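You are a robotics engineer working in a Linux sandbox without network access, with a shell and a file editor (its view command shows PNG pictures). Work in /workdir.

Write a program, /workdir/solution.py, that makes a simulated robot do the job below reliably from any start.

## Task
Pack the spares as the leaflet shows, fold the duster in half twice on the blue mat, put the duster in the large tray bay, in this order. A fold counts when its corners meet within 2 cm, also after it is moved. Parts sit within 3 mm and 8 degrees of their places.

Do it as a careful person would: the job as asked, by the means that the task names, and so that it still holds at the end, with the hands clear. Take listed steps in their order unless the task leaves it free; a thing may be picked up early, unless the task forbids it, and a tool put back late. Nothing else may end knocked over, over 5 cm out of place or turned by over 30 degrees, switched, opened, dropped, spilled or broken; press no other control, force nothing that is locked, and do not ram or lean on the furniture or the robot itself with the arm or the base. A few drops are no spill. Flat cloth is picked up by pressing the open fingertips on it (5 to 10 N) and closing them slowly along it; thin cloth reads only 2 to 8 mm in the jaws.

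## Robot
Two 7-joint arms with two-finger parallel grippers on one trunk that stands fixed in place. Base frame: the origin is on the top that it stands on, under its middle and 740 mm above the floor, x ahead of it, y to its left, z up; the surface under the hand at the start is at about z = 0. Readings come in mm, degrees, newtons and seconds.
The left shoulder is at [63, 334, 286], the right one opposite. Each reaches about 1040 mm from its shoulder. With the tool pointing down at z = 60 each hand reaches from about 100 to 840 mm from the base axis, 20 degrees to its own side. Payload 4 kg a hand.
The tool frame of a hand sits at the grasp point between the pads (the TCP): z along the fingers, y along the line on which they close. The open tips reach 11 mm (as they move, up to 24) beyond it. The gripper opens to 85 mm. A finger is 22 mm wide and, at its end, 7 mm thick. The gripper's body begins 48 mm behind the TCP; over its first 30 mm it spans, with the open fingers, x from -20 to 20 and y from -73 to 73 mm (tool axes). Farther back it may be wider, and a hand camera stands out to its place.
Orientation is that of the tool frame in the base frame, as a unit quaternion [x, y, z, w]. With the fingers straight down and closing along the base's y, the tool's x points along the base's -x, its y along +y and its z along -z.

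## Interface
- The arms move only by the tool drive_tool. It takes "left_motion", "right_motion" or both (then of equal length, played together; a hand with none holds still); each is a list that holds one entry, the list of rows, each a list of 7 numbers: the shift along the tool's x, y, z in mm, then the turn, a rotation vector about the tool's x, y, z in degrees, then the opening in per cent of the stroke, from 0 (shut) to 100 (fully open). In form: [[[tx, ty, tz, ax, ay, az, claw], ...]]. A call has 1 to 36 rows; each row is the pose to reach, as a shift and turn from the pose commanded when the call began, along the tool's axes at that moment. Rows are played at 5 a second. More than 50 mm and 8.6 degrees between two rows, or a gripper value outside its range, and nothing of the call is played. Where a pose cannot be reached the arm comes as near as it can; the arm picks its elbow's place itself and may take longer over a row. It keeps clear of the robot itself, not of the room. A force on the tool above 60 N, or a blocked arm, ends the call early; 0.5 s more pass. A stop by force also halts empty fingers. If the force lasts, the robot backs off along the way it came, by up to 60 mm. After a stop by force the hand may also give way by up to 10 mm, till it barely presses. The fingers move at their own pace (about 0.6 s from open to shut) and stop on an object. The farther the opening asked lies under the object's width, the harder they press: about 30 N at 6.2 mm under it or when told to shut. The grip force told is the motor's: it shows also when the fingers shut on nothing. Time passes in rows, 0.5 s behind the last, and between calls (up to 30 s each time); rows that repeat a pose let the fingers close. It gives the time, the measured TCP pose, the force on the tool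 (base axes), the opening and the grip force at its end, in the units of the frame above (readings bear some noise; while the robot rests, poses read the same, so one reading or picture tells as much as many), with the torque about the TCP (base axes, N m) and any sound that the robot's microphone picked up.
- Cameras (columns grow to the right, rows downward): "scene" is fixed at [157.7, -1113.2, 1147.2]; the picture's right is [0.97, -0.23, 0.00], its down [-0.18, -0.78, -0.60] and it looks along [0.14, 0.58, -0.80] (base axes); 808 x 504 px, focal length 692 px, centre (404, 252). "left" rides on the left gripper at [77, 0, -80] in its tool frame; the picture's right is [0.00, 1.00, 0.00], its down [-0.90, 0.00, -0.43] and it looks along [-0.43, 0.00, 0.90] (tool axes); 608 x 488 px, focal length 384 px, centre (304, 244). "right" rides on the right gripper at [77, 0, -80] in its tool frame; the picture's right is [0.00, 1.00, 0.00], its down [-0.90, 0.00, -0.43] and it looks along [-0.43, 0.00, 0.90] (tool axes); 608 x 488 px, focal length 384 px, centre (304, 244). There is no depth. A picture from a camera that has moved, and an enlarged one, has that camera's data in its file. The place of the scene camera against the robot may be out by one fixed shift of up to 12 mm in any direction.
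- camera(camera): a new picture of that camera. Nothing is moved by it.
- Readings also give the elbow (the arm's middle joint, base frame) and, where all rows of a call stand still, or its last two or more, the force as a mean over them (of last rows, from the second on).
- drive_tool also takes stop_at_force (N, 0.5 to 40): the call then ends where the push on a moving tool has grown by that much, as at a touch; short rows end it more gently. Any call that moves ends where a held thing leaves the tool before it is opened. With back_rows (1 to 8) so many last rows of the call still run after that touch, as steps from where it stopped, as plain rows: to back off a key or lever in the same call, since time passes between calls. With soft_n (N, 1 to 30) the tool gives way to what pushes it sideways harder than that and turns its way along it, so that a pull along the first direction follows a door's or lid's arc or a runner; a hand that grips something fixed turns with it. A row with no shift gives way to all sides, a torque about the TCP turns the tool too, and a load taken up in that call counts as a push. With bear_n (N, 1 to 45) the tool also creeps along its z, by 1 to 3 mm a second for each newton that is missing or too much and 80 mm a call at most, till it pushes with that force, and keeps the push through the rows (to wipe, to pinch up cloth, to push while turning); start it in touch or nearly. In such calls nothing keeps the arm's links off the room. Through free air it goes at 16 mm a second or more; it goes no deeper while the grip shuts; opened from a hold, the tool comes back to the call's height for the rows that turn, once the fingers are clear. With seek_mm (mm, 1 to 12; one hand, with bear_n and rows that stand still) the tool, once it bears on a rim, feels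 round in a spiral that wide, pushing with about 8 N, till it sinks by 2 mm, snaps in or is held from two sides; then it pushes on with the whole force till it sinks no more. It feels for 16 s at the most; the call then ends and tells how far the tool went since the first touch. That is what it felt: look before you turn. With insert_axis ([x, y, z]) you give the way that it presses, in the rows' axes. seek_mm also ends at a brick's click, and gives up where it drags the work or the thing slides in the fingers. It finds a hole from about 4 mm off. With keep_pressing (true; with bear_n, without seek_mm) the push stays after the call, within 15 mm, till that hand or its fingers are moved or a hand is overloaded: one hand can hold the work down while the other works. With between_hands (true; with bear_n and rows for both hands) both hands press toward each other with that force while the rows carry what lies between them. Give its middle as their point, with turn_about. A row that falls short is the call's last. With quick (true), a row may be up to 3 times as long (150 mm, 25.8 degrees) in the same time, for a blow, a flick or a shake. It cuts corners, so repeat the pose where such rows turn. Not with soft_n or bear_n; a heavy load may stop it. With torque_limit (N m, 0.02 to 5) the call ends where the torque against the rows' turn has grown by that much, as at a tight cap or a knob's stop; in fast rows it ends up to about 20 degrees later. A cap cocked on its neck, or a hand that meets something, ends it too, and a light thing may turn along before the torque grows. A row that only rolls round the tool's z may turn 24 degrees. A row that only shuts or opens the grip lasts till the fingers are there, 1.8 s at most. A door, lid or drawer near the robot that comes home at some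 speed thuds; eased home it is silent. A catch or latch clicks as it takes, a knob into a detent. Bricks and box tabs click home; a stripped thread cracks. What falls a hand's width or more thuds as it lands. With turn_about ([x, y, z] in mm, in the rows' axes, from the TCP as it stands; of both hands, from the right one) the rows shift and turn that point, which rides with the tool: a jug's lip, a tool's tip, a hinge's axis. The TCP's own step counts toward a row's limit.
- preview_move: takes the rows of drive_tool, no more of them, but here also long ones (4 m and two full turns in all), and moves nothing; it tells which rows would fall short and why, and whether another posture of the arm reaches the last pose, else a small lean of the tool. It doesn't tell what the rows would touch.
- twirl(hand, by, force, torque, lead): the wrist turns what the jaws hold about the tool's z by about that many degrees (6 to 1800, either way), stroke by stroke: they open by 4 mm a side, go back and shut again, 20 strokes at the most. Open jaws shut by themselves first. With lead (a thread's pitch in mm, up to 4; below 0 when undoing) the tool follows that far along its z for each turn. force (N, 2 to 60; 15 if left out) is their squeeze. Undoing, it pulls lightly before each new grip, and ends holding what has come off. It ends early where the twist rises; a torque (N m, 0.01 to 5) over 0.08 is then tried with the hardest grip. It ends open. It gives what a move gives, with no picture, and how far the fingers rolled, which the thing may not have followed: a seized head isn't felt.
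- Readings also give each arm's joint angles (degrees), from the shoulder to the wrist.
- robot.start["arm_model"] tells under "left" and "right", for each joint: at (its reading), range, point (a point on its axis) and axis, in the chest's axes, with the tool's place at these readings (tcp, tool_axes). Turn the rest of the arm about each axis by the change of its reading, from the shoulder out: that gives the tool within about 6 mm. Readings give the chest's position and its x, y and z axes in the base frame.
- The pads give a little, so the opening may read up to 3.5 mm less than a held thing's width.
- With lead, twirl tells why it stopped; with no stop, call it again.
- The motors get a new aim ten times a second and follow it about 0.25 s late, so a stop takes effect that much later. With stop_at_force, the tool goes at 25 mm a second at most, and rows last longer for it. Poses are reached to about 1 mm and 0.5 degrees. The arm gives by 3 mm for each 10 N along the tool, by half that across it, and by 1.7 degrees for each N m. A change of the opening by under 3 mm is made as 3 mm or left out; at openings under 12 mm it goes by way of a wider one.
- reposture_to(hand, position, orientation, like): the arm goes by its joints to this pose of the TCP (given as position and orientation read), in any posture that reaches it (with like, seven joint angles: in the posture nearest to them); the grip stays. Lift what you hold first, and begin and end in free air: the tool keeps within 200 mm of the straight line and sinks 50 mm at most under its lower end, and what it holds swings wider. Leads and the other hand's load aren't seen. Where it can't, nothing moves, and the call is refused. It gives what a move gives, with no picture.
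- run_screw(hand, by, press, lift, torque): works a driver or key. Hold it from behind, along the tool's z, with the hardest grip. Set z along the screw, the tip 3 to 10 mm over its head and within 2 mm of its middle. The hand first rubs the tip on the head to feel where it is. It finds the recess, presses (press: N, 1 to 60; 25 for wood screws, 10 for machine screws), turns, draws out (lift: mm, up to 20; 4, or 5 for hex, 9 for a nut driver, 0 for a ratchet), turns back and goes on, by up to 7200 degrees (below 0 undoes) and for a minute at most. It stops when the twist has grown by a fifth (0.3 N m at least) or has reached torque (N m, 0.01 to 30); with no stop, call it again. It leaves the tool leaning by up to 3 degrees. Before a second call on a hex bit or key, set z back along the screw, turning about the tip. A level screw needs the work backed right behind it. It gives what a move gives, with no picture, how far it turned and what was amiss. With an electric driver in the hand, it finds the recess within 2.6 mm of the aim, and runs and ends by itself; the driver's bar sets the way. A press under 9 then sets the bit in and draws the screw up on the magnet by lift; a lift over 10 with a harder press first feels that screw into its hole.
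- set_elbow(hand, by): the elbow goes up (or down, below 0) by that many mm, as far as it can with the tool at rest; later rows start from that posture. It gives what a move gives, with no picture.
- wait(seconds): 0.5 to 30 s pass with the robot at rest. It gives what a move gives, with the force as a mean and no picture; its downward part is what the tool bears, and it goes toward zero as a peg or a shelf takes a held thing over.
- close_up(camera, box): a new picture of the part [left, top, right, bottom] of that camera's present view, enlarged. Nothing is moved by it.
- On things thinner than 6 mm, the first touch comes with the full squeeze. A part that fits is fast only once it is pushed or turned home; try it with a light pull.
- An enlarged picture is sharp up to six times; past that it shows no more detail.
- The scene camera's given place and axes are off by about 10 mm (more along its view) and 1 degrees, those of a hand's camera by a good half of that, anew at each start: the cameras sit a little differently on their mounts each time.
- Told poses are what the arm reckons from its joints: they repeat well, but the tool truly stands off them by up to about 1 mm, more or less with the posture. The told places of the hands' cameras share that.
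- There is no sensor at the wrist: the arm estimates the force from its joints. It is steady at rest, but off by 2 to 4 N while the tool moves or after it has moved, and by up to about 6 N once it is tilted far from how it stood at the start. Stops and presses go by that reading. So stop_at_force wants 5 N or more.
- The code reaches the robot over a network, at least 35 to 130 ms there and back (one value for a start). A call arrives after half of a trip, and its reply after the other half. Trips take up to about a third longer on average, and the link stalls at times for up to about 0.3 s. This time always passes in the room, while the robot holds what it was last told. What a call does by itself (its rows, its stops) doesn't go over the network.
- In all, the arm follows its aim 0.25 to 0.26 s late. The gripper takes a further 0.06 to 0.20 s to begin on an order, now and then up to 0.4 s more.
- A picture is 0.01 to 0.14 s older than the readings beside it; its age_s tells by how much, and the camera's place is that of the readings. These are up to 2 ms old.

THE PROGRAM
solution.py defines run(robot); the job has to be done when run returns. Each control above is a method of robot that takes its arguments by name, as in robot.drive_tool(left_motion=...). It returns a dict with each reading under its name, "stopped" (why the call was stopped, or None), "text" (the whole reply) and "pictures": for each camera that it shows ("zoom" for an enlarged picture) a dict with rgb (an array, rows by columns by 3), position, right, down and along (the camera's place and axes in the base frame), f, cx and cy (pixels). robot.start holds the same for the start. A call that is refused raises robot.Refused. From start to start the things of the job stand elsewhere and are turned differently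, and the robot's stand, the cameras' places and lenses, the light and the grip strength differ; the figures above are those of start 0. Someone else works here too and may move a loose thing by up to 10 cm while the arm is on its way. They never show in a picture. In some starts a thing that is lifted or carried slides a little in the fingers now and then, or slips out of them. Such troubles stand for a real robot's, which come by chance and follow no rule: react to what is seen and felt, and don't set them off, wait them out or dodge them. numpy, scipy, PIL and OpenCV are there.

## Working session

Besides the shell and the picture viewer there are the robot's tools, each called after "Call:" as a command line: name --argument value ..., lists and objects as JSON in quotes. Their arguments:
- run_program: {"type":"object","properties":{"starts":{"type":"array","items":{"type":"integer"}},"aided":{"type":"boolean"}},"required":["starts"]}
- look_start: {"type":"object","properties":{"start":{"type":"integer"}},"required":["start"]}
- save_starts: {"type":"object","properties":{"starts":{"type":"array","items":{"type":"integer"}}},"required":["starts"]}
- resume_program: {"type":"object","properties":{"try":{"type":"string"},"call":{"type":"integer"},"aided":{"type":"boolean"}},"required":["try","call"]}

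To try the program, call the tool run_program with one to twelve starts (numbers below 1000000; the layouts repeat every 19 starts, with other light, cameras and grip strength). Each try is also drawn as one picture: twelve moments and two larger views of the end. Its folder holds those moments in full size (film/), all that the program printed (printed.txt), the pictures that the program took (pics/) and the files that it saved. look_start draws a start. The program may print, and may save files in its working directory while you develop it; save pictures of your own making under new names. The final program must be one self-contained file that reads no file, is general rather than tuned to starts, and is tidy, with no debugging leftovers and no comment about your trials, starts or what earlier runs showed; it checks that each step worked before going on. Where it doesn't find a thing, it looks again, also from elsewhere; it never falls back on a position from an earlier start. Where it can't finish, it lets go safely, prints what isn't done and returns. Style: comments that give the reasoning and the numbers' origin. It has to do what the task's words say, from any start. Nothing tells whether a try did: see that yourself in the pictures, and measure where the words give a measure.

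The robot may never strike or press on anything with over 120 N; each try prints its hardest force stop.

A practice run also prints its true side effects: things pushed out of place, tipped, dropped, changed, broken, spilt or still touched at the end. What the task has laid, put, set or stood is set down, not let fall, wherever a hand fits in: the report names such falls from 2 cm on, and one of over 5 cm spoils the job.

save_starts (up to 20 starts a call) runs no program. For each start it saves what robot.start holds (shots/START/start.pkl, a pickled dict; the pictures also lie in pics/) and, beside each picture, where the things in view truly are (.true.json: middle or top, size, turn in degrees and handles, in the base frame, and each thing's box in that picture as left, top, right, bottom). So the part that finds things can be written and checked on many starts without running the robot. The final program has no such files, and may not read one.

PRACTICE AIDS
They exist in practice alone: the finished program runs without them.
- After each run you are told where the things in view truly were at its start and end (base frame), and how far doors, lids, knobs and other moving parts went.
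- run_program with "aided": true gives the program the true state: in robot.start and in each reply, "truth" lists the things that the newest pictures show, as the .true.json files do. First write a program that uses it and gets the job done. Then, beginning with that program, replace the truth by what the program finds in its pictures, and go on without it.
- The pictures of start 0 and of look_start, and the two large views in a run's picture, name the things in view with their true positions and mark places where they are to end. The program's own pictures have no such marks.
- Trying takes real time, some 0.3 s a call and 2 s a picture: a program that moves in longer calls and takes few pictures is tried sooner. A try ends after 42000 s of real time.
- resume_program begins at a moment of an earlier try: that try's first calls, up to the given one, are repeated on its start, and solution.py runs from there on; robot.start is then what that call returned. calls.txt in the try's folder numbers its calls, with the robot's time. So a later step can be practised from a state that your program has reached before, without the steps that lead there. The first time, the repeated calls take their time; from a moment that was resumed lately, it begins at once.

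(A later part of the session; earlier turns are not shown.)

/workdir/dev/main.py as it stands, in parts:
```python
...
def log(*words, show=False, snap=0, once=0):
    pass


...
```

```bash
cd /workdir && ls runs/202_start122 runs/202_start122/pics | tail -40; cat dev/src/f_outline.py
```

```text
160_left.json
160_left.png
167_left.json
167_left.png
169_left.json
169_left.png
176_left.json
176_left.png
195_left.json
195_left.png
202_left.json
202_left.png
204_left.json
204_left.png
205_right.json
205_right.png
223_left.json
223_left.png
226_left.json
226_left.png
228_left.json
228_left.png
235_scene.json
235_scene.png
241_scene.json
241_scene.png
254_left.json
254_left.png
262_scene.json
262_scene.png
264_left.json
264_left.png
272_scene.json
272_scene.png
275_scene.json
275_scene.png
279_scene.json
279_scene.png
285_right.json
285_right.png


# --------------------------------------------------------------------------- the duster's shape

TUCK = 15.0   # from this shortfall on, a corner that is tucked under is not got out by patting


class Corner:
    """A tip of the silhouette: where it is, the ways its two edges run, the angle between them, and
    how like a square corner of one flat layer it is (0 to 1). A place on a hem may stand in for the
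    corner that lies `short` mm farther on."""

    def __init__(self, place, edges, angle, clean, short=0.0):
        self.place, self.edges, self.angle, self.clean, self.short = place, edges, angle, clean, short

    def among(self, places):
        return any(np.hypot(*(self.place - p)[:2]) < 35 for p in places)


class Outline:
    """The duster's silhouette on the level z: `points` in the base frame, anticlockwise, a millimetre apart."""
    HALF = 400

    def __init__(self, view, z):
        self.view, self.frame = view, Frame(view.place, 0)
        cover = np.uint8(self.plan(view.colour("orange"), z) > 0.5)
        blobs = cv2.findContours(cv2.morphologyEx(cover, cv2.MORPH_OPEN, np.ones((3, 3), np.uint8)),
                                 cv2.RETR_EXTERNAL, cv2.CHAIN_APPROX_NONE)[0]
        blob = max(blobs, key=cv2.contourArea, default=None)
        self.area = 0.0 if blob is None else cv2.contourArea(blob)
        if self.area < 3500:   # the oil dropper has its colour too, but even a tight wad is larger
            self.area, self.points = 0.0, np.zeros((0, 3))
            return
        self.mask = cv2.drawContours(np.zeros_like(cover), [blob], 0, 1, -1) > 0
        ring = blob[:, 0, ::-1] - float(self.HALF)
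        ring = ring if cv2.contourArea(np.float32(ring), oriented=True) > 0 else ring[::-1]
        ring = ndimage.gaussian_filter1d(ring, 1.2, axis=0, mode="wrap")
        run = np.r_[0, np.cumsum(np.linalg.norm(np.diff(ring, axis=0), axis=1))]
        self.points = self.frame(*(np.interp(np.arange(run[-1]), run, x) for x in ring.T), z)
        self.middle = self.frame(*(np.argwhere(self.mask).mean(axis=0) - self.HALF), z)
        x, y = view.project(self.points).T
        # Shut fingers reach up to row 310 in the middle of the picture, their knuckles to row 420.
        self.whole = bool(np.all((abs(x - 304) < 298) & (y > 5) & (y < np.clip(250 + abs(x - 304), 304, 410))))
        # Where the cloth slopes, its nap shines pale; the edge of a layer casts a shadow.
        depth, light = (cv2.GaussianBlur(self.plan(image, z), (0, 0), 1.5) for image in (view.rg - view.bg, view.light))
        self.flat = self.mask & (depth > np.percentile(depth[self.mask], 85) - 0.22) & (np.hypot(*np.gradient(light)) < 0.02)

    def plan(self, image, z):
        return self.view.plan(image, self.frame, z, self.HALF, 1.0)

    def likeness(self, place, inward, angle, radius):
        """How well the cloth round `place` agrees with a flat wedge of that angle: overlap over union."""
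        u, v = np.mgrid[-radius:radius + 1, -radius:radius + 1]
        near = np.hypot(u, v) < radius
        wedge = near & (abs(wrap(bearing((u, v)) - inward)) < angle / 2)
        a, b = np.round(self.frame.local(place)).astype(int) + self.HALF
        mask, flat = (np.pad(m, radius)[a:a + len(u), b:b + len(u)] for m in (self.mask, self.flat))
        return (flat & wedge).sum() / (mask & near | wedge).sum()

    def corners(self):
        ahead, back = (np.roll(self.points, k, axis=0) - self.points for k in (-26, 26))
        angles = (bearing(back.T) - bearing(ahead.T)) % 360
        found = []
        for i in np.flatnonzero((angles == ndimage.minimum_filter1d(angles, 41, mode="wrap")) & (angles < 135)):
            ring = np.roll(self.points, -i, axis=0)
            found.append(Corner(ring[0], [unit(ring[40 * k] - ring[6 * k]) for k in (1, -1)], angles[i],
                                self.likeness(ring[0], bearing(ahead[i]) + angles[i] / 2, 90, 50)))
        return found

    def pairs(self):
        """Places that two hands might take: any two tips, or a clean corner and a place far along its hem.
        The corner at that hem's end is often doubled over, and only falls open if it is left free."""
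        corners = self.corners()
        pairs = [(a, b) for a in corners for b in corners if a is not b]
        for corner in (c for c in corners if c.clean > 0.6):
            ring = np.roll(self.points, -np.linalg.norm(self.points - corner.place, axis=1).argmin(), axis=0)
            for k in (1, -1):
                end, held = ring[240 * k % len(ring)], ring[220 * k % len(ring)]
                if np.linalg.norm(end - corner.place) > 232 and self.straight(corner.place, end):
                    back = unit(ring[190 * k] - end)
                    stand_in = Corner(end, [back], 180, self.likeness(held, bearing(back) - 90 * k, 180, 32), DUSTER - 240)
                    pairs += [(corner, stand_in), (stand_in, corner)]
        return pairs

    def farthest(self, way):
        return self.points[np.argmax(self.points @ way)]

    def straight(self, a, b):
        """Whether the silhouette runs straight from a to b."""
        along = a + np.linspace(0.1, 0.9, 17)[:, None] * (b - a)
        return np.linalg.norm(along[:, None] - self.points, axis=2).min(axis=1).max() < 12

    def edge(self, near, inward):
        """The place by `near` where a finger that comes along `inward` meets the silhouette."""
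        way = Frame(near, bearing(inward))
        x, y = way.local(self.points).T
        met = x[(abs(y) < 11) & (abs(x) < 45)]
        return way(np.median(met) if len(met) else 0.0, 0, near[2])

    def quad(self, yaw):
        """Corners of the four straight lines that fit it best, anticlockwise from the one nearest to yaw + 45."""
        centre, _, turn = cv2.minAreaRect(np.float32(self.points[:, :2]))
        lines = []
        for k in range(4):
            side = Frame(centre, yaw + wrap(turn - yaw, 90) + 90 * k)
            x, y = side.local(self.points).T
            on = self.points[(x > 0.5 * x.max()) & (abs(y) < 0.75 * abs(y).max()), :2]
            dx, dy, x0, y0 = cv2.fitLine(np.float32(on), cv2.DIST_L1, 0, 0.01, 0.001).ravel()
            lines.append((dy, -dx, dx * y0 - dy * x0))
        meets = np.cross(lines, np.roll(lines, -1, axis=0))
        return np.c_[meets[:, :2] / meets[:, 2:], np.full(4, self.points[0, 2])]

    def misfit(self, quad):
        """How far each corner of the quad is from the silhouette, and the silhouette at worst from its sides."""
        sides = np.float32(quad[:, :2])
        return (np.linalg.norm(quad[:, None] - self.points, axis=2).min(axis=1),
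                max(abs(cv2.pointPolygonTest(sides, (float(x), float(y)), True)) for x, y, _ in self.points[::3]))

    def curled(self, corner, short):
        """Whether a corner that is `short` of its place is curled up. Its hem then shows as a line some 7 per cent
        darker than the cloth round it, where one that is tucked under leaves only soft shades of 3 per cent."""
        view, frame = self.view, Frame(corner, 0)
        cover = np.uint8(view.plan(view.colour("orange"), frame, corner[2], 70, 1.0) > 0.5)
        inner = cv2.erode(cover, cv2.getStructuringElement(cv2.MORPH_ELLIPSE, (7, 7)))
        dark = darkness(view.plan(view.light + view.rg, frame, corner[2], 70, 1.0), inner, 3.5, 0.8)
        return np.sort(dark[np.hypot(*np.mgrid[-70:71, -70:71]) < 2 * short + 10])[-8:].mean() > 0.05

    def tucked(self, quad):
        """Whether one of these corners is tucked well under: it is blunt, and no hem shows on it."""
        tips = [corner.place for corner in self.corners() if corner.angle < 110]
        return any(short > TUCK and not self.curled(corner, short) and all(np.linalg.norm(tip - corner) > short + 10 for tip in tips)
                   for corner, short in zip(quad, self.misfit(quad)[0]))


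def darkness(light, mask, wide, fine):
    """Within the mask: how much darker each place, blurred by `fine`, is than its surroundings, blurred by `wide`."""
    mask = np.float32(mask)
    wide, fine = (cv2.GaussianBlur(light * mask, (0, 0), s) / (cv2.GaussianBlur(mask, (0, 0), s) + 1e-6) for s in (wide, fine))
    return (wide - fine) * mask


def layers_at(view, frame):
    """Of a stack that fills the quarter u, v < 0 of `frame`: the corner of its top layer, and the corner
    that shows farthest from it, each as (u, v). The edge of a layer shows on the next one as a thin dark line."""
    half, step = 70, 0.5
    blobs, _ = ndimage.label(view.plan(view.colour("orange"), frame, frame.centre[2] + 7, half, step) > 0.5)
    cover = np.uint8(blobs == np.bincount(blobs.ravel(), blobs.ravel() > 0).argmax())   # not the amber spares beside it
    inner = cv2.erode(cover, np.ones((7, 7), np.uint8))
    dark = darkness(view.plan(view.light + view.rg / 2, frame, frame.centre[2] + 7, half, step), inner, 5, 1)
    # Averaged along either hem, the line has no gaps where the layers touch, and the grain is down to 0.005.
    lines = np.max([ndimage.gaussian_filter(dark, blur) for blur in ((9, 0), (0, 9))], axis=0)
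    marks, _ = ndimage.label(lines > 0.019, np.ones((3, 3)))
    spans = np.array([0] + [np.hypot(a.stop - a.start, b.stop - b.start) * step for a, b in ndimage.find_objects(marks)])
    free = (cover > 0) & (spans[marks] < 18)
    # Rays from well inside end where the top layer does.
    ways, reach = np.array([heading(a)[:2] for a in np.arange(0, 91)]), np.arange(0, 100, step)
    cells = (-48 + ways[:, None] * reach[:, None] + half) / step
    ends = ndimage.median_filter(reach[ndimage.map_coordinates(free, cells.T, order=0).argmin(axis=0)], 5)
    rim = -48 + ways * ends[:, None]
    cloth = np.argwhere(cover) * step - half
    top, tips = rim[rim.sum(axis=1).argmax()], cloth[(cloth @ [[1, 1, 0.4], [0.4, 1, 1]]).argmax(axis=0)]
    return top, tips[np.linalg.norm(tips - top, axis=1).argmax()]


def lengths(quad):
    """Of a quad's sides: far, left, near, right."""
    return np.linalg.norm(quad - np.roll(quad, -1, axis=0), axis=1)


def outward(quad, k):
    """The way that halves a quad's corner."""
    return unit(unit(quad[k] - quad[k ^ 1]) + unit(quad[k] - quad[3 - k]))
```

View /workdir/runs/202_start122/pics/285_right.png

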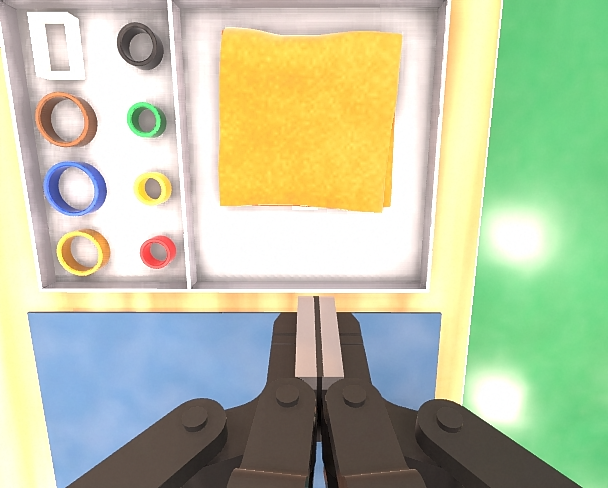

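```bash
cd /workdir && sed -n 1,130p dev/src/b_see.py; cat dev/src/d_bench.py
```

```text
# --------------------------------------------------------------------------- pictures

def soft(margin, width):
    return np.clip(0.5 + margin / width, 0, 1).astype(np.float32)


class View:
    """A hand camera's picture with its corrected pose and white-balanced colour ratios."""

    def __init__(self, picture, mount=np.zeros(6), white=np.ones(3)):
        self.rgb = np.asarray(picture["rgb"], np.float32)
        self.f = picture["f"]
        self.middle = np.array([picture["cx"], picture["cy"]]) - 0.5
        axes = np.array([picture[k] for k in ("right", "down", "along")], float).T
        self.told = np.array(picture["position"], float), Rotation.from_matrix(axes).as_matrix()
        self.set_mount(mount)
        self.set_white(white)

    def set_mount(self, mount):
        place, axes = self.told
        self.place = place + axes @ mount[:3]
        self.axes = axes @ Rotation.from_rotvec(mount[3:], degrees=True).as_matrix()

    def set_white(self, white):
        # Log ratios don't change with exposure or shade; the 6 counts tame the grain in the dark.
        logs = np.log(cv2.GaussianBlur(self.rgb, (0, 0), 0.7) / np.float32(white) + 6)
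        self.rg, self.bg = logs[..., 0] - logs[..., 1], logs[..., 2] - logs[..., 1]
        self.light = logs[..., 1]
        self.maps = {}

    def project(self, points):
        q = (np.asarray(points, float) - self.place) @ self.axes
        return q[..., :2] / np.maximum(q[..., 2:], 1.0) * self.f + self.middle

    def hit(self, pixels, z):
        """Where the rays of these pixels meet the level z."""
        n = (np.asarray(pixels, float) - self.middle) / self.f
        rays = np.concatenate([n, np.ones_like(n[..., :1])], -1) @ self.axes.T
        return self.place + rays * ((z - self.place[2]) / np.minimum(rays[..., 2:], -1e-3))

    def plan(self, image, frame, z, half, step, outside=0.0):
        """`image` redrawn as a map of the level z: index [i, j] is (u, v) = (i, j) * step - half."""
        g = np.arange(-half, half + step / 2, step)
        px = self.project(frame(g[:, None], g[None, :], z)).astype(np.float32)
        return cv2.remap(image, px[..., 0], px[..., 1], cv2.INTER_LINEAR, borderValue=outside)

    def colour(self, name):
        """How much each pixel has that colour, 0 to 1. The limits lie midway between the colour
        and what surrounds it: wood has rg 0.23 and bg -0.39, the tray 0 and 0, the mat -0.28 and 0.24."""
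        if name not in self.maps:
            rg, bg = self.rg, self.bg
            rule = {
                "red": lambda: soft(rg - 0.6, 0.4) * soft(bg + 0.55, 0.15),
                "green": lambda: soft(-0.22 - rg, 0.4) * soft(-0.18 - bg, 0.15),
                "blue": lambda: soft(bg - 0.3, 0.35),
                "yellow": lambda: soft(-0.74 - bg, 0.45) * soft(0.36 - rg, 0.1),
                "amber": lambda: soft(rg - bg - 0.95, 0.4) * soft(0.56 - rg, 0.1) * soft(rg - 0.2, 0.1),
                "brass": lambda: soft(rg - 0.11, 0.08) * soft(0.52 - rg, 0.1) * soft(-0.58 - bg, 0.25),
                "copper": lambda: soft(rg - 0.5, 0.2) * soft(-0.5 - bg, 0.3),
                "brown": lambda: soft(rg - 0.17, 0.25) * soft(-0.3 - self.shade(), 0.2),
                "black": lambda: soft(-0.8 - self.shade(), 0.3) * soft(0.22 - abs(rg - 0.03), 0.12) * soft(0.3 - abs(bg), 0.15),
                # Steel and white plastic: the tray, which sets the white balance, is 0.12 bluer than they are.
                "plain": lambda: np.maximum(self.colour("bright") * soft(rg - bg - 0.01, 0.04), soft(0.5 - rg + bg, 0.15)
                                            * soft(cv2.GaussianBlur(rg - bg, (0, 0), 1.5) - 0.06, 0.06) * soft(self.shade() + 1, 0.3)),
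                "white": lambda: self.pale(0.19) * soft(self.shade() + 0.14, 0.15),
                "bright": lambda: self.pale(0.19) * soft(self.shade() - 0.1, 0.1),
                "wood": lambda: soft(0.11 - abs(rg - 0.24), 0.04) * soft(0.16 - abs(bg + 0.42), 0.06),
                "mat": lambda: soft(bg - rg - 0.1, 0.5),
                # The duster has rg 0.6 and bg -1. Where its red is overexposed, only the latter tells.
                "orange": lambda: np.maximum(soft(rg - 0.42, 0.2) * soft(rg - bg - 0.7, 0.2),
                                             soft(self.rgb[..., 0] - 225, 20) * soft(rg - 0.3, 0.1) * soft(-0.68 - bg, 0.3)),
            }
            self.maps[name] = rule[name]()
        return self.maps[name]

    def pale(self, limit):
        return soft(limit - abs(self.bg), 0.2) * soft(limit - 0.02 - abs(self.rg), 0.1)

    def shade(self):
        """Log lightness against the tray's floor (wood is 0.22 darker), as the exposure changes with the view."""
        if "shade" not in self.maps:
            grey = (abs(self.rg) < 0.03) & (abs(self.bg) < 0.04) & (self.light > np.median(self.light) - 0.3)
            wood = self.colour("wood") > 0.5
            level = np.percentile(self.light[grey], 70) if grey.mean() > 0.08 else \
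                np.median(self.light[wood]) + 0.22 if wood.mean() > 0.02 else np.median(self.light)
            self.maps["shade"] = self.light - level
        return self.maps["shade"]

    def outline(self, centre, size, band, yaw=0.0):
        """Pixel outline of an upright cylinder (equal sizes) or box between two heights."""
        if size[0] == size[1]:
            a = np.linspace(0, 2 * np.pi, 40, endpoint=False)
            u, v = np.cos(a), np.sin(a)
        else:
            u, v = np.array([1, 1, -1, -1]), np.array([1, -1, -1, 1])
        frame = Frame(centre, yaw)
        rims = [frame(u * size[0] / 2, v * size[1] / 2, z) for z in band]
        return cv2.convexHull(self.project(np.concatenate(rims)).astype(np.float32))[:, 0]

    def match(self, likeness, shape, centre, z, reach):
        """Slide a silhouette over a colour map. `shape(paint, centre)` gives its inside and the part
        that may have any colour. Returns the best centre and the contrast to the fringe (1 is perfect)."""
        centre, quality = at_height(centre, z), 0.0
        for _ in range(2):
            px = self.project(centre)
            scale = self.f / max((centre - self.place) @ self.axes[:, 2], 40.0)
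            half, slide = int(44 * scale) + 4, int(reach * scale) + 2
            corner = np.round(px).astype(int) - half
            if not (0 <= px[0] < likeness.shape[1] and 0 <= px[1] < likeness.shape[0]):
                return centre, 0.0

            def paint(polygon):
                fine = np.zeros((8 * half + 4, 8 * half + 4), np.uint8)
                cv2.fillConvexPoly(fine, np.round(((polygon - corner + 0.5) * 4 - 0.5) * 16).astype(np.int32), 1, shift=4)
                return fine

            inside, free = shape(paint, centre)
            fringe = (cv2.distanceTransform(1 - inside, cv2.DIST_L2, 3) < max(10 * scale, 8)) & (inside == 0)
            inside, fringe = (np.float32(m & (free == 0)) for m in (inside > 0, fringe))
            kernel = inside / max(inside.sum(), 1) - fringe / max(fringe.sum(), 1)
            kernel = 16 * cv2.resize(kernel, (2 * half + 1,) * 2, interpolation=cv2.INTER_AREA)
            pad = half + slide + 1
            x, y = corner - slide + pad
            window = np.pad(likeness, pad)[y:y + 2 * (half + slide) + 1, x:x + 2 * (half + slide) + 1]
            score = cv2.matchTemplate(window, kernel, cv2.TM_CCORR)
            smooth = cv2.GaussianBlur(score, (0, 0), 0.8)
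            i, j = np.array(np.unravel_index(smooth[1:-1, 1:-1].argmax(), (2 * slide - 1,) * 2)) + 1
            vertex = [0.5 * (a - c) / min(a - 2 * b + c, -1e-6) for a, b, c in (smooth[i, j - 1:j + 2], smooth[i - 1:i + 2, j])]


# --------------------------------------------------------------------------- the bench

PARKED = {"left": Pose((220, 110, 330), 135), "right": Pose((420, -470, 330), 135)}
ELBOW_UP = {"left": [54, -5, 0, 107, 0, 78, -2], "right": [-21, 10, 0, 91, 0, 79, -21]}   # joints there, with the rolls at 0
HOVER = 165.0   # TCP height from which what lies under the tool shows clear of the fingers and their load


class Bench:
    """The robot with what it has learnt about its cameras and the table."""

    def __init__(self, robot):
        self.robot, self.arms = robot, Arms(robot)
        self.mount = {hand: np.zeros(6) for hand in HANDS}
        self.white = {hand: np.ones(3) for hand in HANDS}
        self.tray = self.mat = None

    def look(self, hand, pose=None):
        arms = self.arms
        if pose is not None and not arms.go(**{hand: pose}) and np.linalg.norm(arms.aim[hand].place - pose.place) > 80:
            self.park(hand)   # the robot itself was in the way
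            arms.go(**{hand: pose})
        picture = self.robot.camera(camera=hand)["pictures"][hand]
        return View(picture, self.mount[hand], self.white[hand])

    def park(self, hand):
        """Up and back toward the arm's own side, in one line: a stretched arm can't go straight up.
        Work near its foot can wind the upper arm round, which would cost it reach; that is undone here."""
        arms, pose = self.arms, PARKED[hand]
        if np.linalg.norm(arms.aim[hand].place - pose.place) > 5:
            arms.go(**{hand: pose})
        if abs(np.subtract(arms.now[hand + "_joint angles"], ELBOW_UP[hand])).max() > 35:
            arms.reposture(hand, pose, ELBOW_UP[hand])

    def unwind(self):
        """Park the left arm if its elbow is swinging out toward the wall, or its wrist has flipped over."""
        joints = self.arms.now["left_joint angles"]
        if joints[2] < -50 or abs(joints[4]) > 90:
            self.park("left")

    def find_tray(self):
        """Look over the right arm's part of the table until the tray shows."""
        for x, y in ((400, -430), (480, -300), (420, -600), (300, -560), (560, -460)):
            tray = self.look("right", Pose((x, y, 330), 135)).tray()
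            if tray is not None:
                self.tray = tray
                return
        raise Trouble("the tray was not found")

    def rings(self, view, reach, spares=RINGED):
        """Sightings of those empty holders that lie clear of the picture's edge and the fingers."""
        found = []
        for spare in spares:
            x, y = view.project(self.tray(*spare.seat, RING_TOP / 2))
            if 35 < x < 573 and 35 < y < (255 if abs(x - 304) < 150 else 300):
                centre, quality = view.holder(spare, self.tray, reach)
                if quality > 0.4:
                    found.append((view, spare, view.project(centre)))
        return found

    def learn_tray(self):
        """Find the tray. Its grey floor tells the right camera's colour cast, its rings the true mount."""
        self.find_tray()
        # Near and far, turned and shifted: only so do a mount's shift and its twist come apart.
        views = [self.look("right", Pose(self.tray(u, v, z), self.tray.yaw + yaw)) for u, v, z, yaw in
                 ((-30, 30, 300, 180), (-20, 90, 170, 180), (-30, 70, 160, 265), (40, 110, 290, 265), (-30, 110, 170, 90))]
        floor = np.concatenate([view.plan(view.rgb, Frame(self.tray(u, -10), 0), TRAY_FLOOR, 16, 2).reshape(-1, 3)
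                                for view in views for u in (-55, 55)])
        grey = np.median(floor[floor.min(axis=1) > 75], axis=0)   # not the fingers, nor outside the picture
        self.white["right"] = grey / grey[1]
        for view in views:
            view.set_white(self.white["right"])
        for reach in (20, 5):
            seen = [s for view in views for s in self.rings(view, reach)]
            if len(seen) < 10:
                return False
            self.mount["right"], self.tray, miss = fit_mount(
                views, lambda tray: [view.project(tray(*spare.seat, (TRAY_FLOOR + RING_TOP) / 2)) - px for view, spare, px in seen],
                self.tray, self.mount["right"])
        log("calibrated right", self.mount["right"], len(seen), miss, self.tray.centre, self.tray.yaw)
        return miss < 0.6

    def learn_mat(self):
        """Find the mat, with its u toward the tray. Its blue and its edges calibrate the left camera."""
        for x, y in ((130, -110), (300, -100), (200, 50), (250, -220)):
            view = self.look("left", Pose.looking((x, y, 0), 480, 135))
            if (mat := view.mat()) is not None:
                break
        else:
            return False
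        toward = bearing(self.tray.centre - mat.centre)
        self.mat = mat = Frame(mat.centre, toward + wrap(mat.yaw - toward, 90))
        blue = np.median(view.rgb[view.colour("mat") > 0.9], axis=0)
        self.white["left"] = blue / blue[1] / np.exp((-0.31, 0, 0.26))   # the mat's own colour under white light
        views = [self.look("left", Pose.looking(mat(u, v), distance, mat.yaw + yaw, slant)) for u, v, distance, yaw, slant in
                 ((-40, 40, 480, 180, 0), (-110, 150, 240, 180, 25), (-70, 90, 330, 100, 20), (90, 110, 250, 180, 5), (20, 90, 400, 260, 10))]
        for reach in (25, 6):
            seen = [(view, k, view.mat_edge(Frame(self.mat.centre, self.mat.yaw + k), reach)) for view in views for k in (0, 90, 180, 270)]
            if sum(len(px) for _, _, px in seen) < 60:
                return False
            self.mount["left"], self.mat, miss = fit_mount(
                views, lambda mat: [(Frame(mat.centre, mat.yaw + k).local(view.hit(px, MAT_TOP))[:, 0] - MAT_HALF)
                                    * view.f / view.place[2] for view, k, px in seen], self.mat, self.mount["left"])
        log("calibrated left", self.mount["left"], sum(len(px) for _, _, px in seen), miss, self.mat.centre, self.mat.yaw, show=True)
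        return miss < 0.6

    def get_bearings(self):
        self.arms.jaws(left=0, right=0)   # shut fingers hide least of the picture
        self.park("left")
        if not any(self.learn_tray() for _ in range(3)):
            raise Trouble("the right camera could not be calibrated on the tray's rings")
        self.park("right")
        if not any(self.learn_mat() for _ in range(3)):
            raise Trouble("the blue mat was not found")
        self.park("left")
```

```bash
cd /workdir && python3 - <<'E'
import numpy as np, cv2
from PIL import Image
im=np.float32(Image.open('runs/202_start122/pics/285_right.png').convert('RGB'))
def st(name,r):
    p=r.reshape(-1,3); l=np.log(p+6)
    print(name,np.percentile(p,[5,50,95],axis=0).round().tolist(),'rg',np.percentile(l[:,0]-l[:,1],[2,50,98]).round(2),'bg',np.percentile(l[:,2]-l[:,1],[2,50,98]).round(2))
st('duster',im[50:190,235:375]); st('wood',im[20:280,465:478]); st('wood2',im[296:308,50:280]); st('floor',im[230:270,210:400]); st('mat',im[330:400,60:250])
st('yellow ring',im[172:176,145:160]); st('brass', im[230:236,70:95])
E
head -20 runs/202_start122/log.txt | cut -c1-200; sed -n 1,80p dev/once.py; ls dev
```

```text
duster [[252.0, 199.0, 69.0], [255.0, 209.0, 76.0], [255.0, 221.0, 88.0]] rg [0.13 0.19 0.25] bg [-1.03 -0.96 -0.85]
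wood [[253.0, 239.0, 155.0], [255.0, 255.0, 188.0], [255.0, 255.0, 201.0]] rg [-0.02  0.    0.06] bg [-0.43 -0.29 -0.19]
wood2 [[254.0, 213.0, 139.0], [255.0, 246.0, 167.0], [255.0, 255.0, 205.0]] rg [-0.    0.03  0.2 ] bg [-0.43 -0.38 -0.18]
floor [[254.0, 254.0, 254.0], [255.0, 255.0, 255.0], [255.0, 255.0, 255.0]] rg [-0.  0.  0.] bg [-0.  0.  0.]
mat [[134.0, 171.0, 216.0], [143.0, 180.0, 226.0], [153.0, 187.0, 231.0]] rg [-0.26 -0.22 -0.17] bg [0.2  0.22 0.23]
yellow ring [[248.0, 243.0, 115.0], [255.0, 253.0, 142.0], [255.0, 255.0, 194.0]] rg [0.   0.   0.05] bg [-0.77 -0.54 -0.17]
brass [[195.0, 136.0, 70.0], [236.0, 217.0, 128.0], [255.0, 255.0, 172.0]] rg [0.   0.09 0.37] bg [-0.78 -0.54 -0.11]
[14] calibrated right [-3.5  0.9 -0.5  0.2 -0.2  0.1] 23 0.23 [ 389.6 -436.9    0. ] -44.98
[27] calibrated left [-0.3  2.6  6.5 -0.   0.4 -0.4] 240 0.1 [ 157.5 -200.4    0. ] -45.04
[30]  truth -39,-62,16 40,-18,5 53,-3,18 -14,102,4 |167
[30]  flat? 0.22 [186.3 103.  155.4 132.6] [34.6 28.3 19.6  2.8] 33.35
[31]   ?? cannot fall short: row 2, 3 (row 2: the arm would meet the other arm; short by 31.0 mm and 8.0 degrees; another posture of the arm reaches the last pose)
[32]  drag left [ 4.3 60.7] 59.62
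[37]   pinched ('l', 29, 3.9)
[47]  truth -76,64,4 60,79,5 -25,82,4 -192,156,7 |264
[47]  flat? 0.31 [281.4 253.9  94.3 135.9] [ 3.2 71.7 10.8 23.6] 23.51
[48]  pair 1.84 0.14 0.67 0 0 [-173.2  153.1] [40.1 80.8] 114 152 7
[48]  flat? 0.31 [281.4 253.9  94.3 135.9] [ 3.2 71.7 10.8 23.6] 23.51
[48]   same 1
[56]   pinched ('l', 31, 8.1) ('r', 29, 3.6)
[58]   taut 264.7 stop 2.69
[60]   held 2.4 2.4
[65]  truth -72,49,7 161,185,4 10,33,7 -115,143,41 |281
[65]  flat? 0.43 [336.1 171.3  61.  245.5] [27.2 33.3  4.   2.8] 30.7
[71]  truth -37,69,25 156,182,5 11,32,7 -115,142,40 |275
[72]  drag left [ 3.6 75.2] 141.08
[77]   pinched ('l', 28, 0.0)


# practice: with the aid, cloth only, one attempt that is always carried to the bay, and extra probes there
_run, _survey, _in_bay, _match, _even = run, Folder.survey, Folder.lies_in_bay, Folder.match_page, Folder.evenly_stacked


def _short_survey(s, *a):
    if s.arms.now["time_s"] > 520:
        raise Trouble("practice limit")
    return _survey(s, *a)


def _m(s, *a):
    log(" MATCH", _match(s, *a))
    return True


def _e(s, hand, *a):
    ok = _even(s, hand, *a)
    log(" EVEN", hand, ok)
    return ok or hand == "left"


def _again(s):
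    ok = _in_bay(s)
    log(" VERDICT", ok, round(s.arms.now["time_s"]))
    if s.sure:
        u, v = s.bench.tray.local(s.sure[0])
        if -50 < u < 30 and -30 < v < 14:
            hem = Frame(s.sure[0], s.bench.tray.yaw)
            way = unit(hem.u - hem.v)
            for depth in (2, 4):
                s.feel("right", [s.bench.tray(-66, 0, 4)] + [hem.centre + d * way for d in (-2, 3, 8, 13, 22, 32)], 135 + wrap(bearing(way) - 45, 180), depth)
    return True


def run(robot):
    if "truth" in robot.start:
        Packer.survey = Packer.pack_all = lambda s: None
        Packer.misplaced = lambda s: []
        Folder.survey, Folder.lies_in_bay, Folder.match_page, Folder.evenly_stacked = _short_survey, _again, _m, _e
    _run(robot)
__pycache__
base.py
base2.py
batch.py
bay.py
build.sh
chain.py
cl.py
clip.py
cset.py
draws.py
droptest.py
dv.py
ears.py
ed.py
even.py
even2.py
ex.py
ex2.py
ex3.py
ex4.py
ex5.py
ex6.py
ex7.py
ex8.py
exn.py
f.sh
f1.py
f2.py
final.py
flats.py
halves.py
harness.py
hw.py
lays.py
lg.sh
main.py
maskchk.py
maskchk2.py
mc.py
mend7.py
mends.py
mends2.py
mends3.py
mends4.py
mends5.py
mends6.py
mid.py
mid2.py
mid3.py
mid4.py
mk.sh
mont.py
once.py
opens.py
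ov.py
page.py
q.py
quarters.py
r.sh
replay.py
shots.py
sides.py
snag.py
sp.py
src
src_16a
src_ctx11
src_ctx12
src_ctx13
src_ctx14
src_ctx15
src_ctx17
src_ctx18
src_ctx19
src_ctx20
src_ctx21
src_ctx22
src_ctx23
src_ctx24
src_ctx9
st.py
stack.py
story.py
t.sh
tiles.py
v0.py
x2.py
```

```bash
cd /workdir && grep -h "APART right" runs/199_*/log.txt runs/200_*/log.txt runs/201_*/log.txt | cut -c1-150; echo; grep "felt" runs/201_*/log.txt runs/200_*/log.txt| cut -c10-170; cat dev/maskchk2.py | head -40
```

```text
[188]  APART right 8.62 12.93 -21.67 292,4,13 294,12,13 285,8,6 287,5,5 |13
[260]  APART right 6.62 8.19 -24.73 293,-4,25 288,3,10 294,-8,6 294,-5,5 |20
[244]  APART right 32.3 31.5 -20.81 301,-6,28 274,11,18 289,12,11 288,-17,5 |33
[185]  APART right 9.89 11.59 -19.26 296,1,17 285,4,12 289,3,8 287,2,5 |15
[195]  APART right 14.64 15.32 -20.35 294,-2,15 279,-5,7 295,-5,7 292,-7,6 |18
[202]  APART right 15.75 15.03 -12.68 298,9,13 283,14,10 308,10,6 303,-16,5 |36
[204]  APART right 18.29 19.64 -24.06 298,-1,23 282,8,16 281,1,14 286,-1,5 |22
[220]  APART right 13.92 11.73 -15.7 302,4,16 289,0,17 291,0,6 301,-17,7 |23
[181]  APART right 7.46 10.37 -12.85 301,-1,14 322,2,8 310,1,9 307,1,7 |22
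[239]  APART right 6.48 4.95 12.79 -7.78 302,-3,19 305,-1,18 305,-8,7 308,1,11 |13
[234]  APART right 8.37 10.15 11.44 -23.83 296,-6,18 298,2,19 296,-3,5 305,-7,5 |18
[231]  APART right 2.33 2.38 12.75 -23.27 298,0,15 299,3,10 298,-10,7 300,-5,6 |13
[255]  APART right 11.63 16.88 13.15 -24.01 285,-11,10 273,-20,13 287,-29,7 276,-2,15 |31
[209]  APART right 7.4 7.47 13.94 -20.97 291,-3,16 283,-2,16 285,1,8 286,0,6 |11
[259]  APART right 2.72 1.47 5.74 -15.52 294,5,13 292,2,8 304,-5,8 301,-7,7 |15
[349]  APART right 2.11 3.94 12.55 -13.85 294,2,20 292,2,5 306,-6,6 303,-8,5 |20
[276]  APART right 0.59 4.18 5.53 -26.32 283,-1,12 284,-2,11 299,-2,8 281,-26,11 |30
[474]  APART right 5.97 9.64 14.66 -22.18 293,2,21 295,7,15 290,-1,10 288,-1,8 |14
[216]  APART right 10.68 10.94 10.98 -24.86 301,-4,19 288,-2,10 307,-1,11 302,-4,5 |18

start107/log.txt:[190]   felt [-104.9  160.6] 3.5 3.8 -109,162,17 -112,160,16 -111,157,4 -100,158,4 |17
start107/log.txt:[336]   felt [-107.5  155.7] 4.1 4.4 -116,162,14 -111,140,7 -107,156,12 -111,154,7 |24
start108/log.txt:[232]   felt [-110.   147.8] 3.7 4 -121,158,12 -122,159,5 -110,148,6 -95,153,6 |27
start109/log.txt:[322]   felt [-105.9  160.7] 3.8 3.9 -120,164,18 -121,160,4 -105,157,5 -107,155,4 |21
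start110/log.txt:[249]   felt [-101.9  158.8] 3.7 3.6 -121,161,7 -122,156,7 -106,159,7 -106,156,5 |17
start111/log.txt:[447]   felt [-104.8  152.3] 3.7 3.8 -107,159,15 -98,167,12 -101,159,6 -103,157,5 |13
start115/log.txt:[222]   felt [-101.   156.7] -0.1 0 -102,160,25 -106,167,4 -98,158,8 -102,156,4 |23
start116/log.txt:[188]   felt [-102.7  155.6] 3.9 3.9 -110,155,16 -116,156,7 -97,159,9 -102,155,4 |20
start100/log.txt:[212]   felt [-100.4  155.7] 4.2 3.8 -109,169,16 -107,172,15 -105,159,5 -98,171,7 |16
start101/log.txt:[207]   felt [-99.9 155.2] 4.1 3.9 -114,156,14 -107,165,17 -107,158,4 -98,156,4 |18
start105/log.txt:[416]   felt [-107.1  139.3] 3.9 4.3 -120,148,18 -119,151,4 -113,143,5 -92,138,5 |32
start106/log.txt:[203]   felt [-121.8  154. ] 3.7 3.8 -131,157,14 -134,156,9 -127,152,7 -122,156,6 |12
start95/log.txt:[227]   felt [-99.4 158.5] 3.7 3.9 -106,158,11 -115,151,10 -99,141,5 -101,170,13 |31
start97/log.txt:[182]   felt [-103.7  150. ] 3.9 3.6 -109,157,14 -110,157,13 -105,159,5 -106,156,4 |10
import sys; sys.path.insert(0,'/workdir/dev')
from clip import *
T=[]
for s,c in ((88,479),(88,347),(85,475)):
    d=f'/workdir/runs/197_start{s}'; v=view(d,pics(d)[c])[0]
    new=v.colour('orange')>.5; old=M.soft(v.rg-.42,.2)*M.soft(v.rg-v.bg-.7,.2)>.5
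    a=np.uint8(v.rgb).copy(); a[new&~old]=(0,255,0); T.append(a)
Image.fromarray(np.hstack(T)).resize((1368,366)).save('/workdir/tmp/m.png')
```

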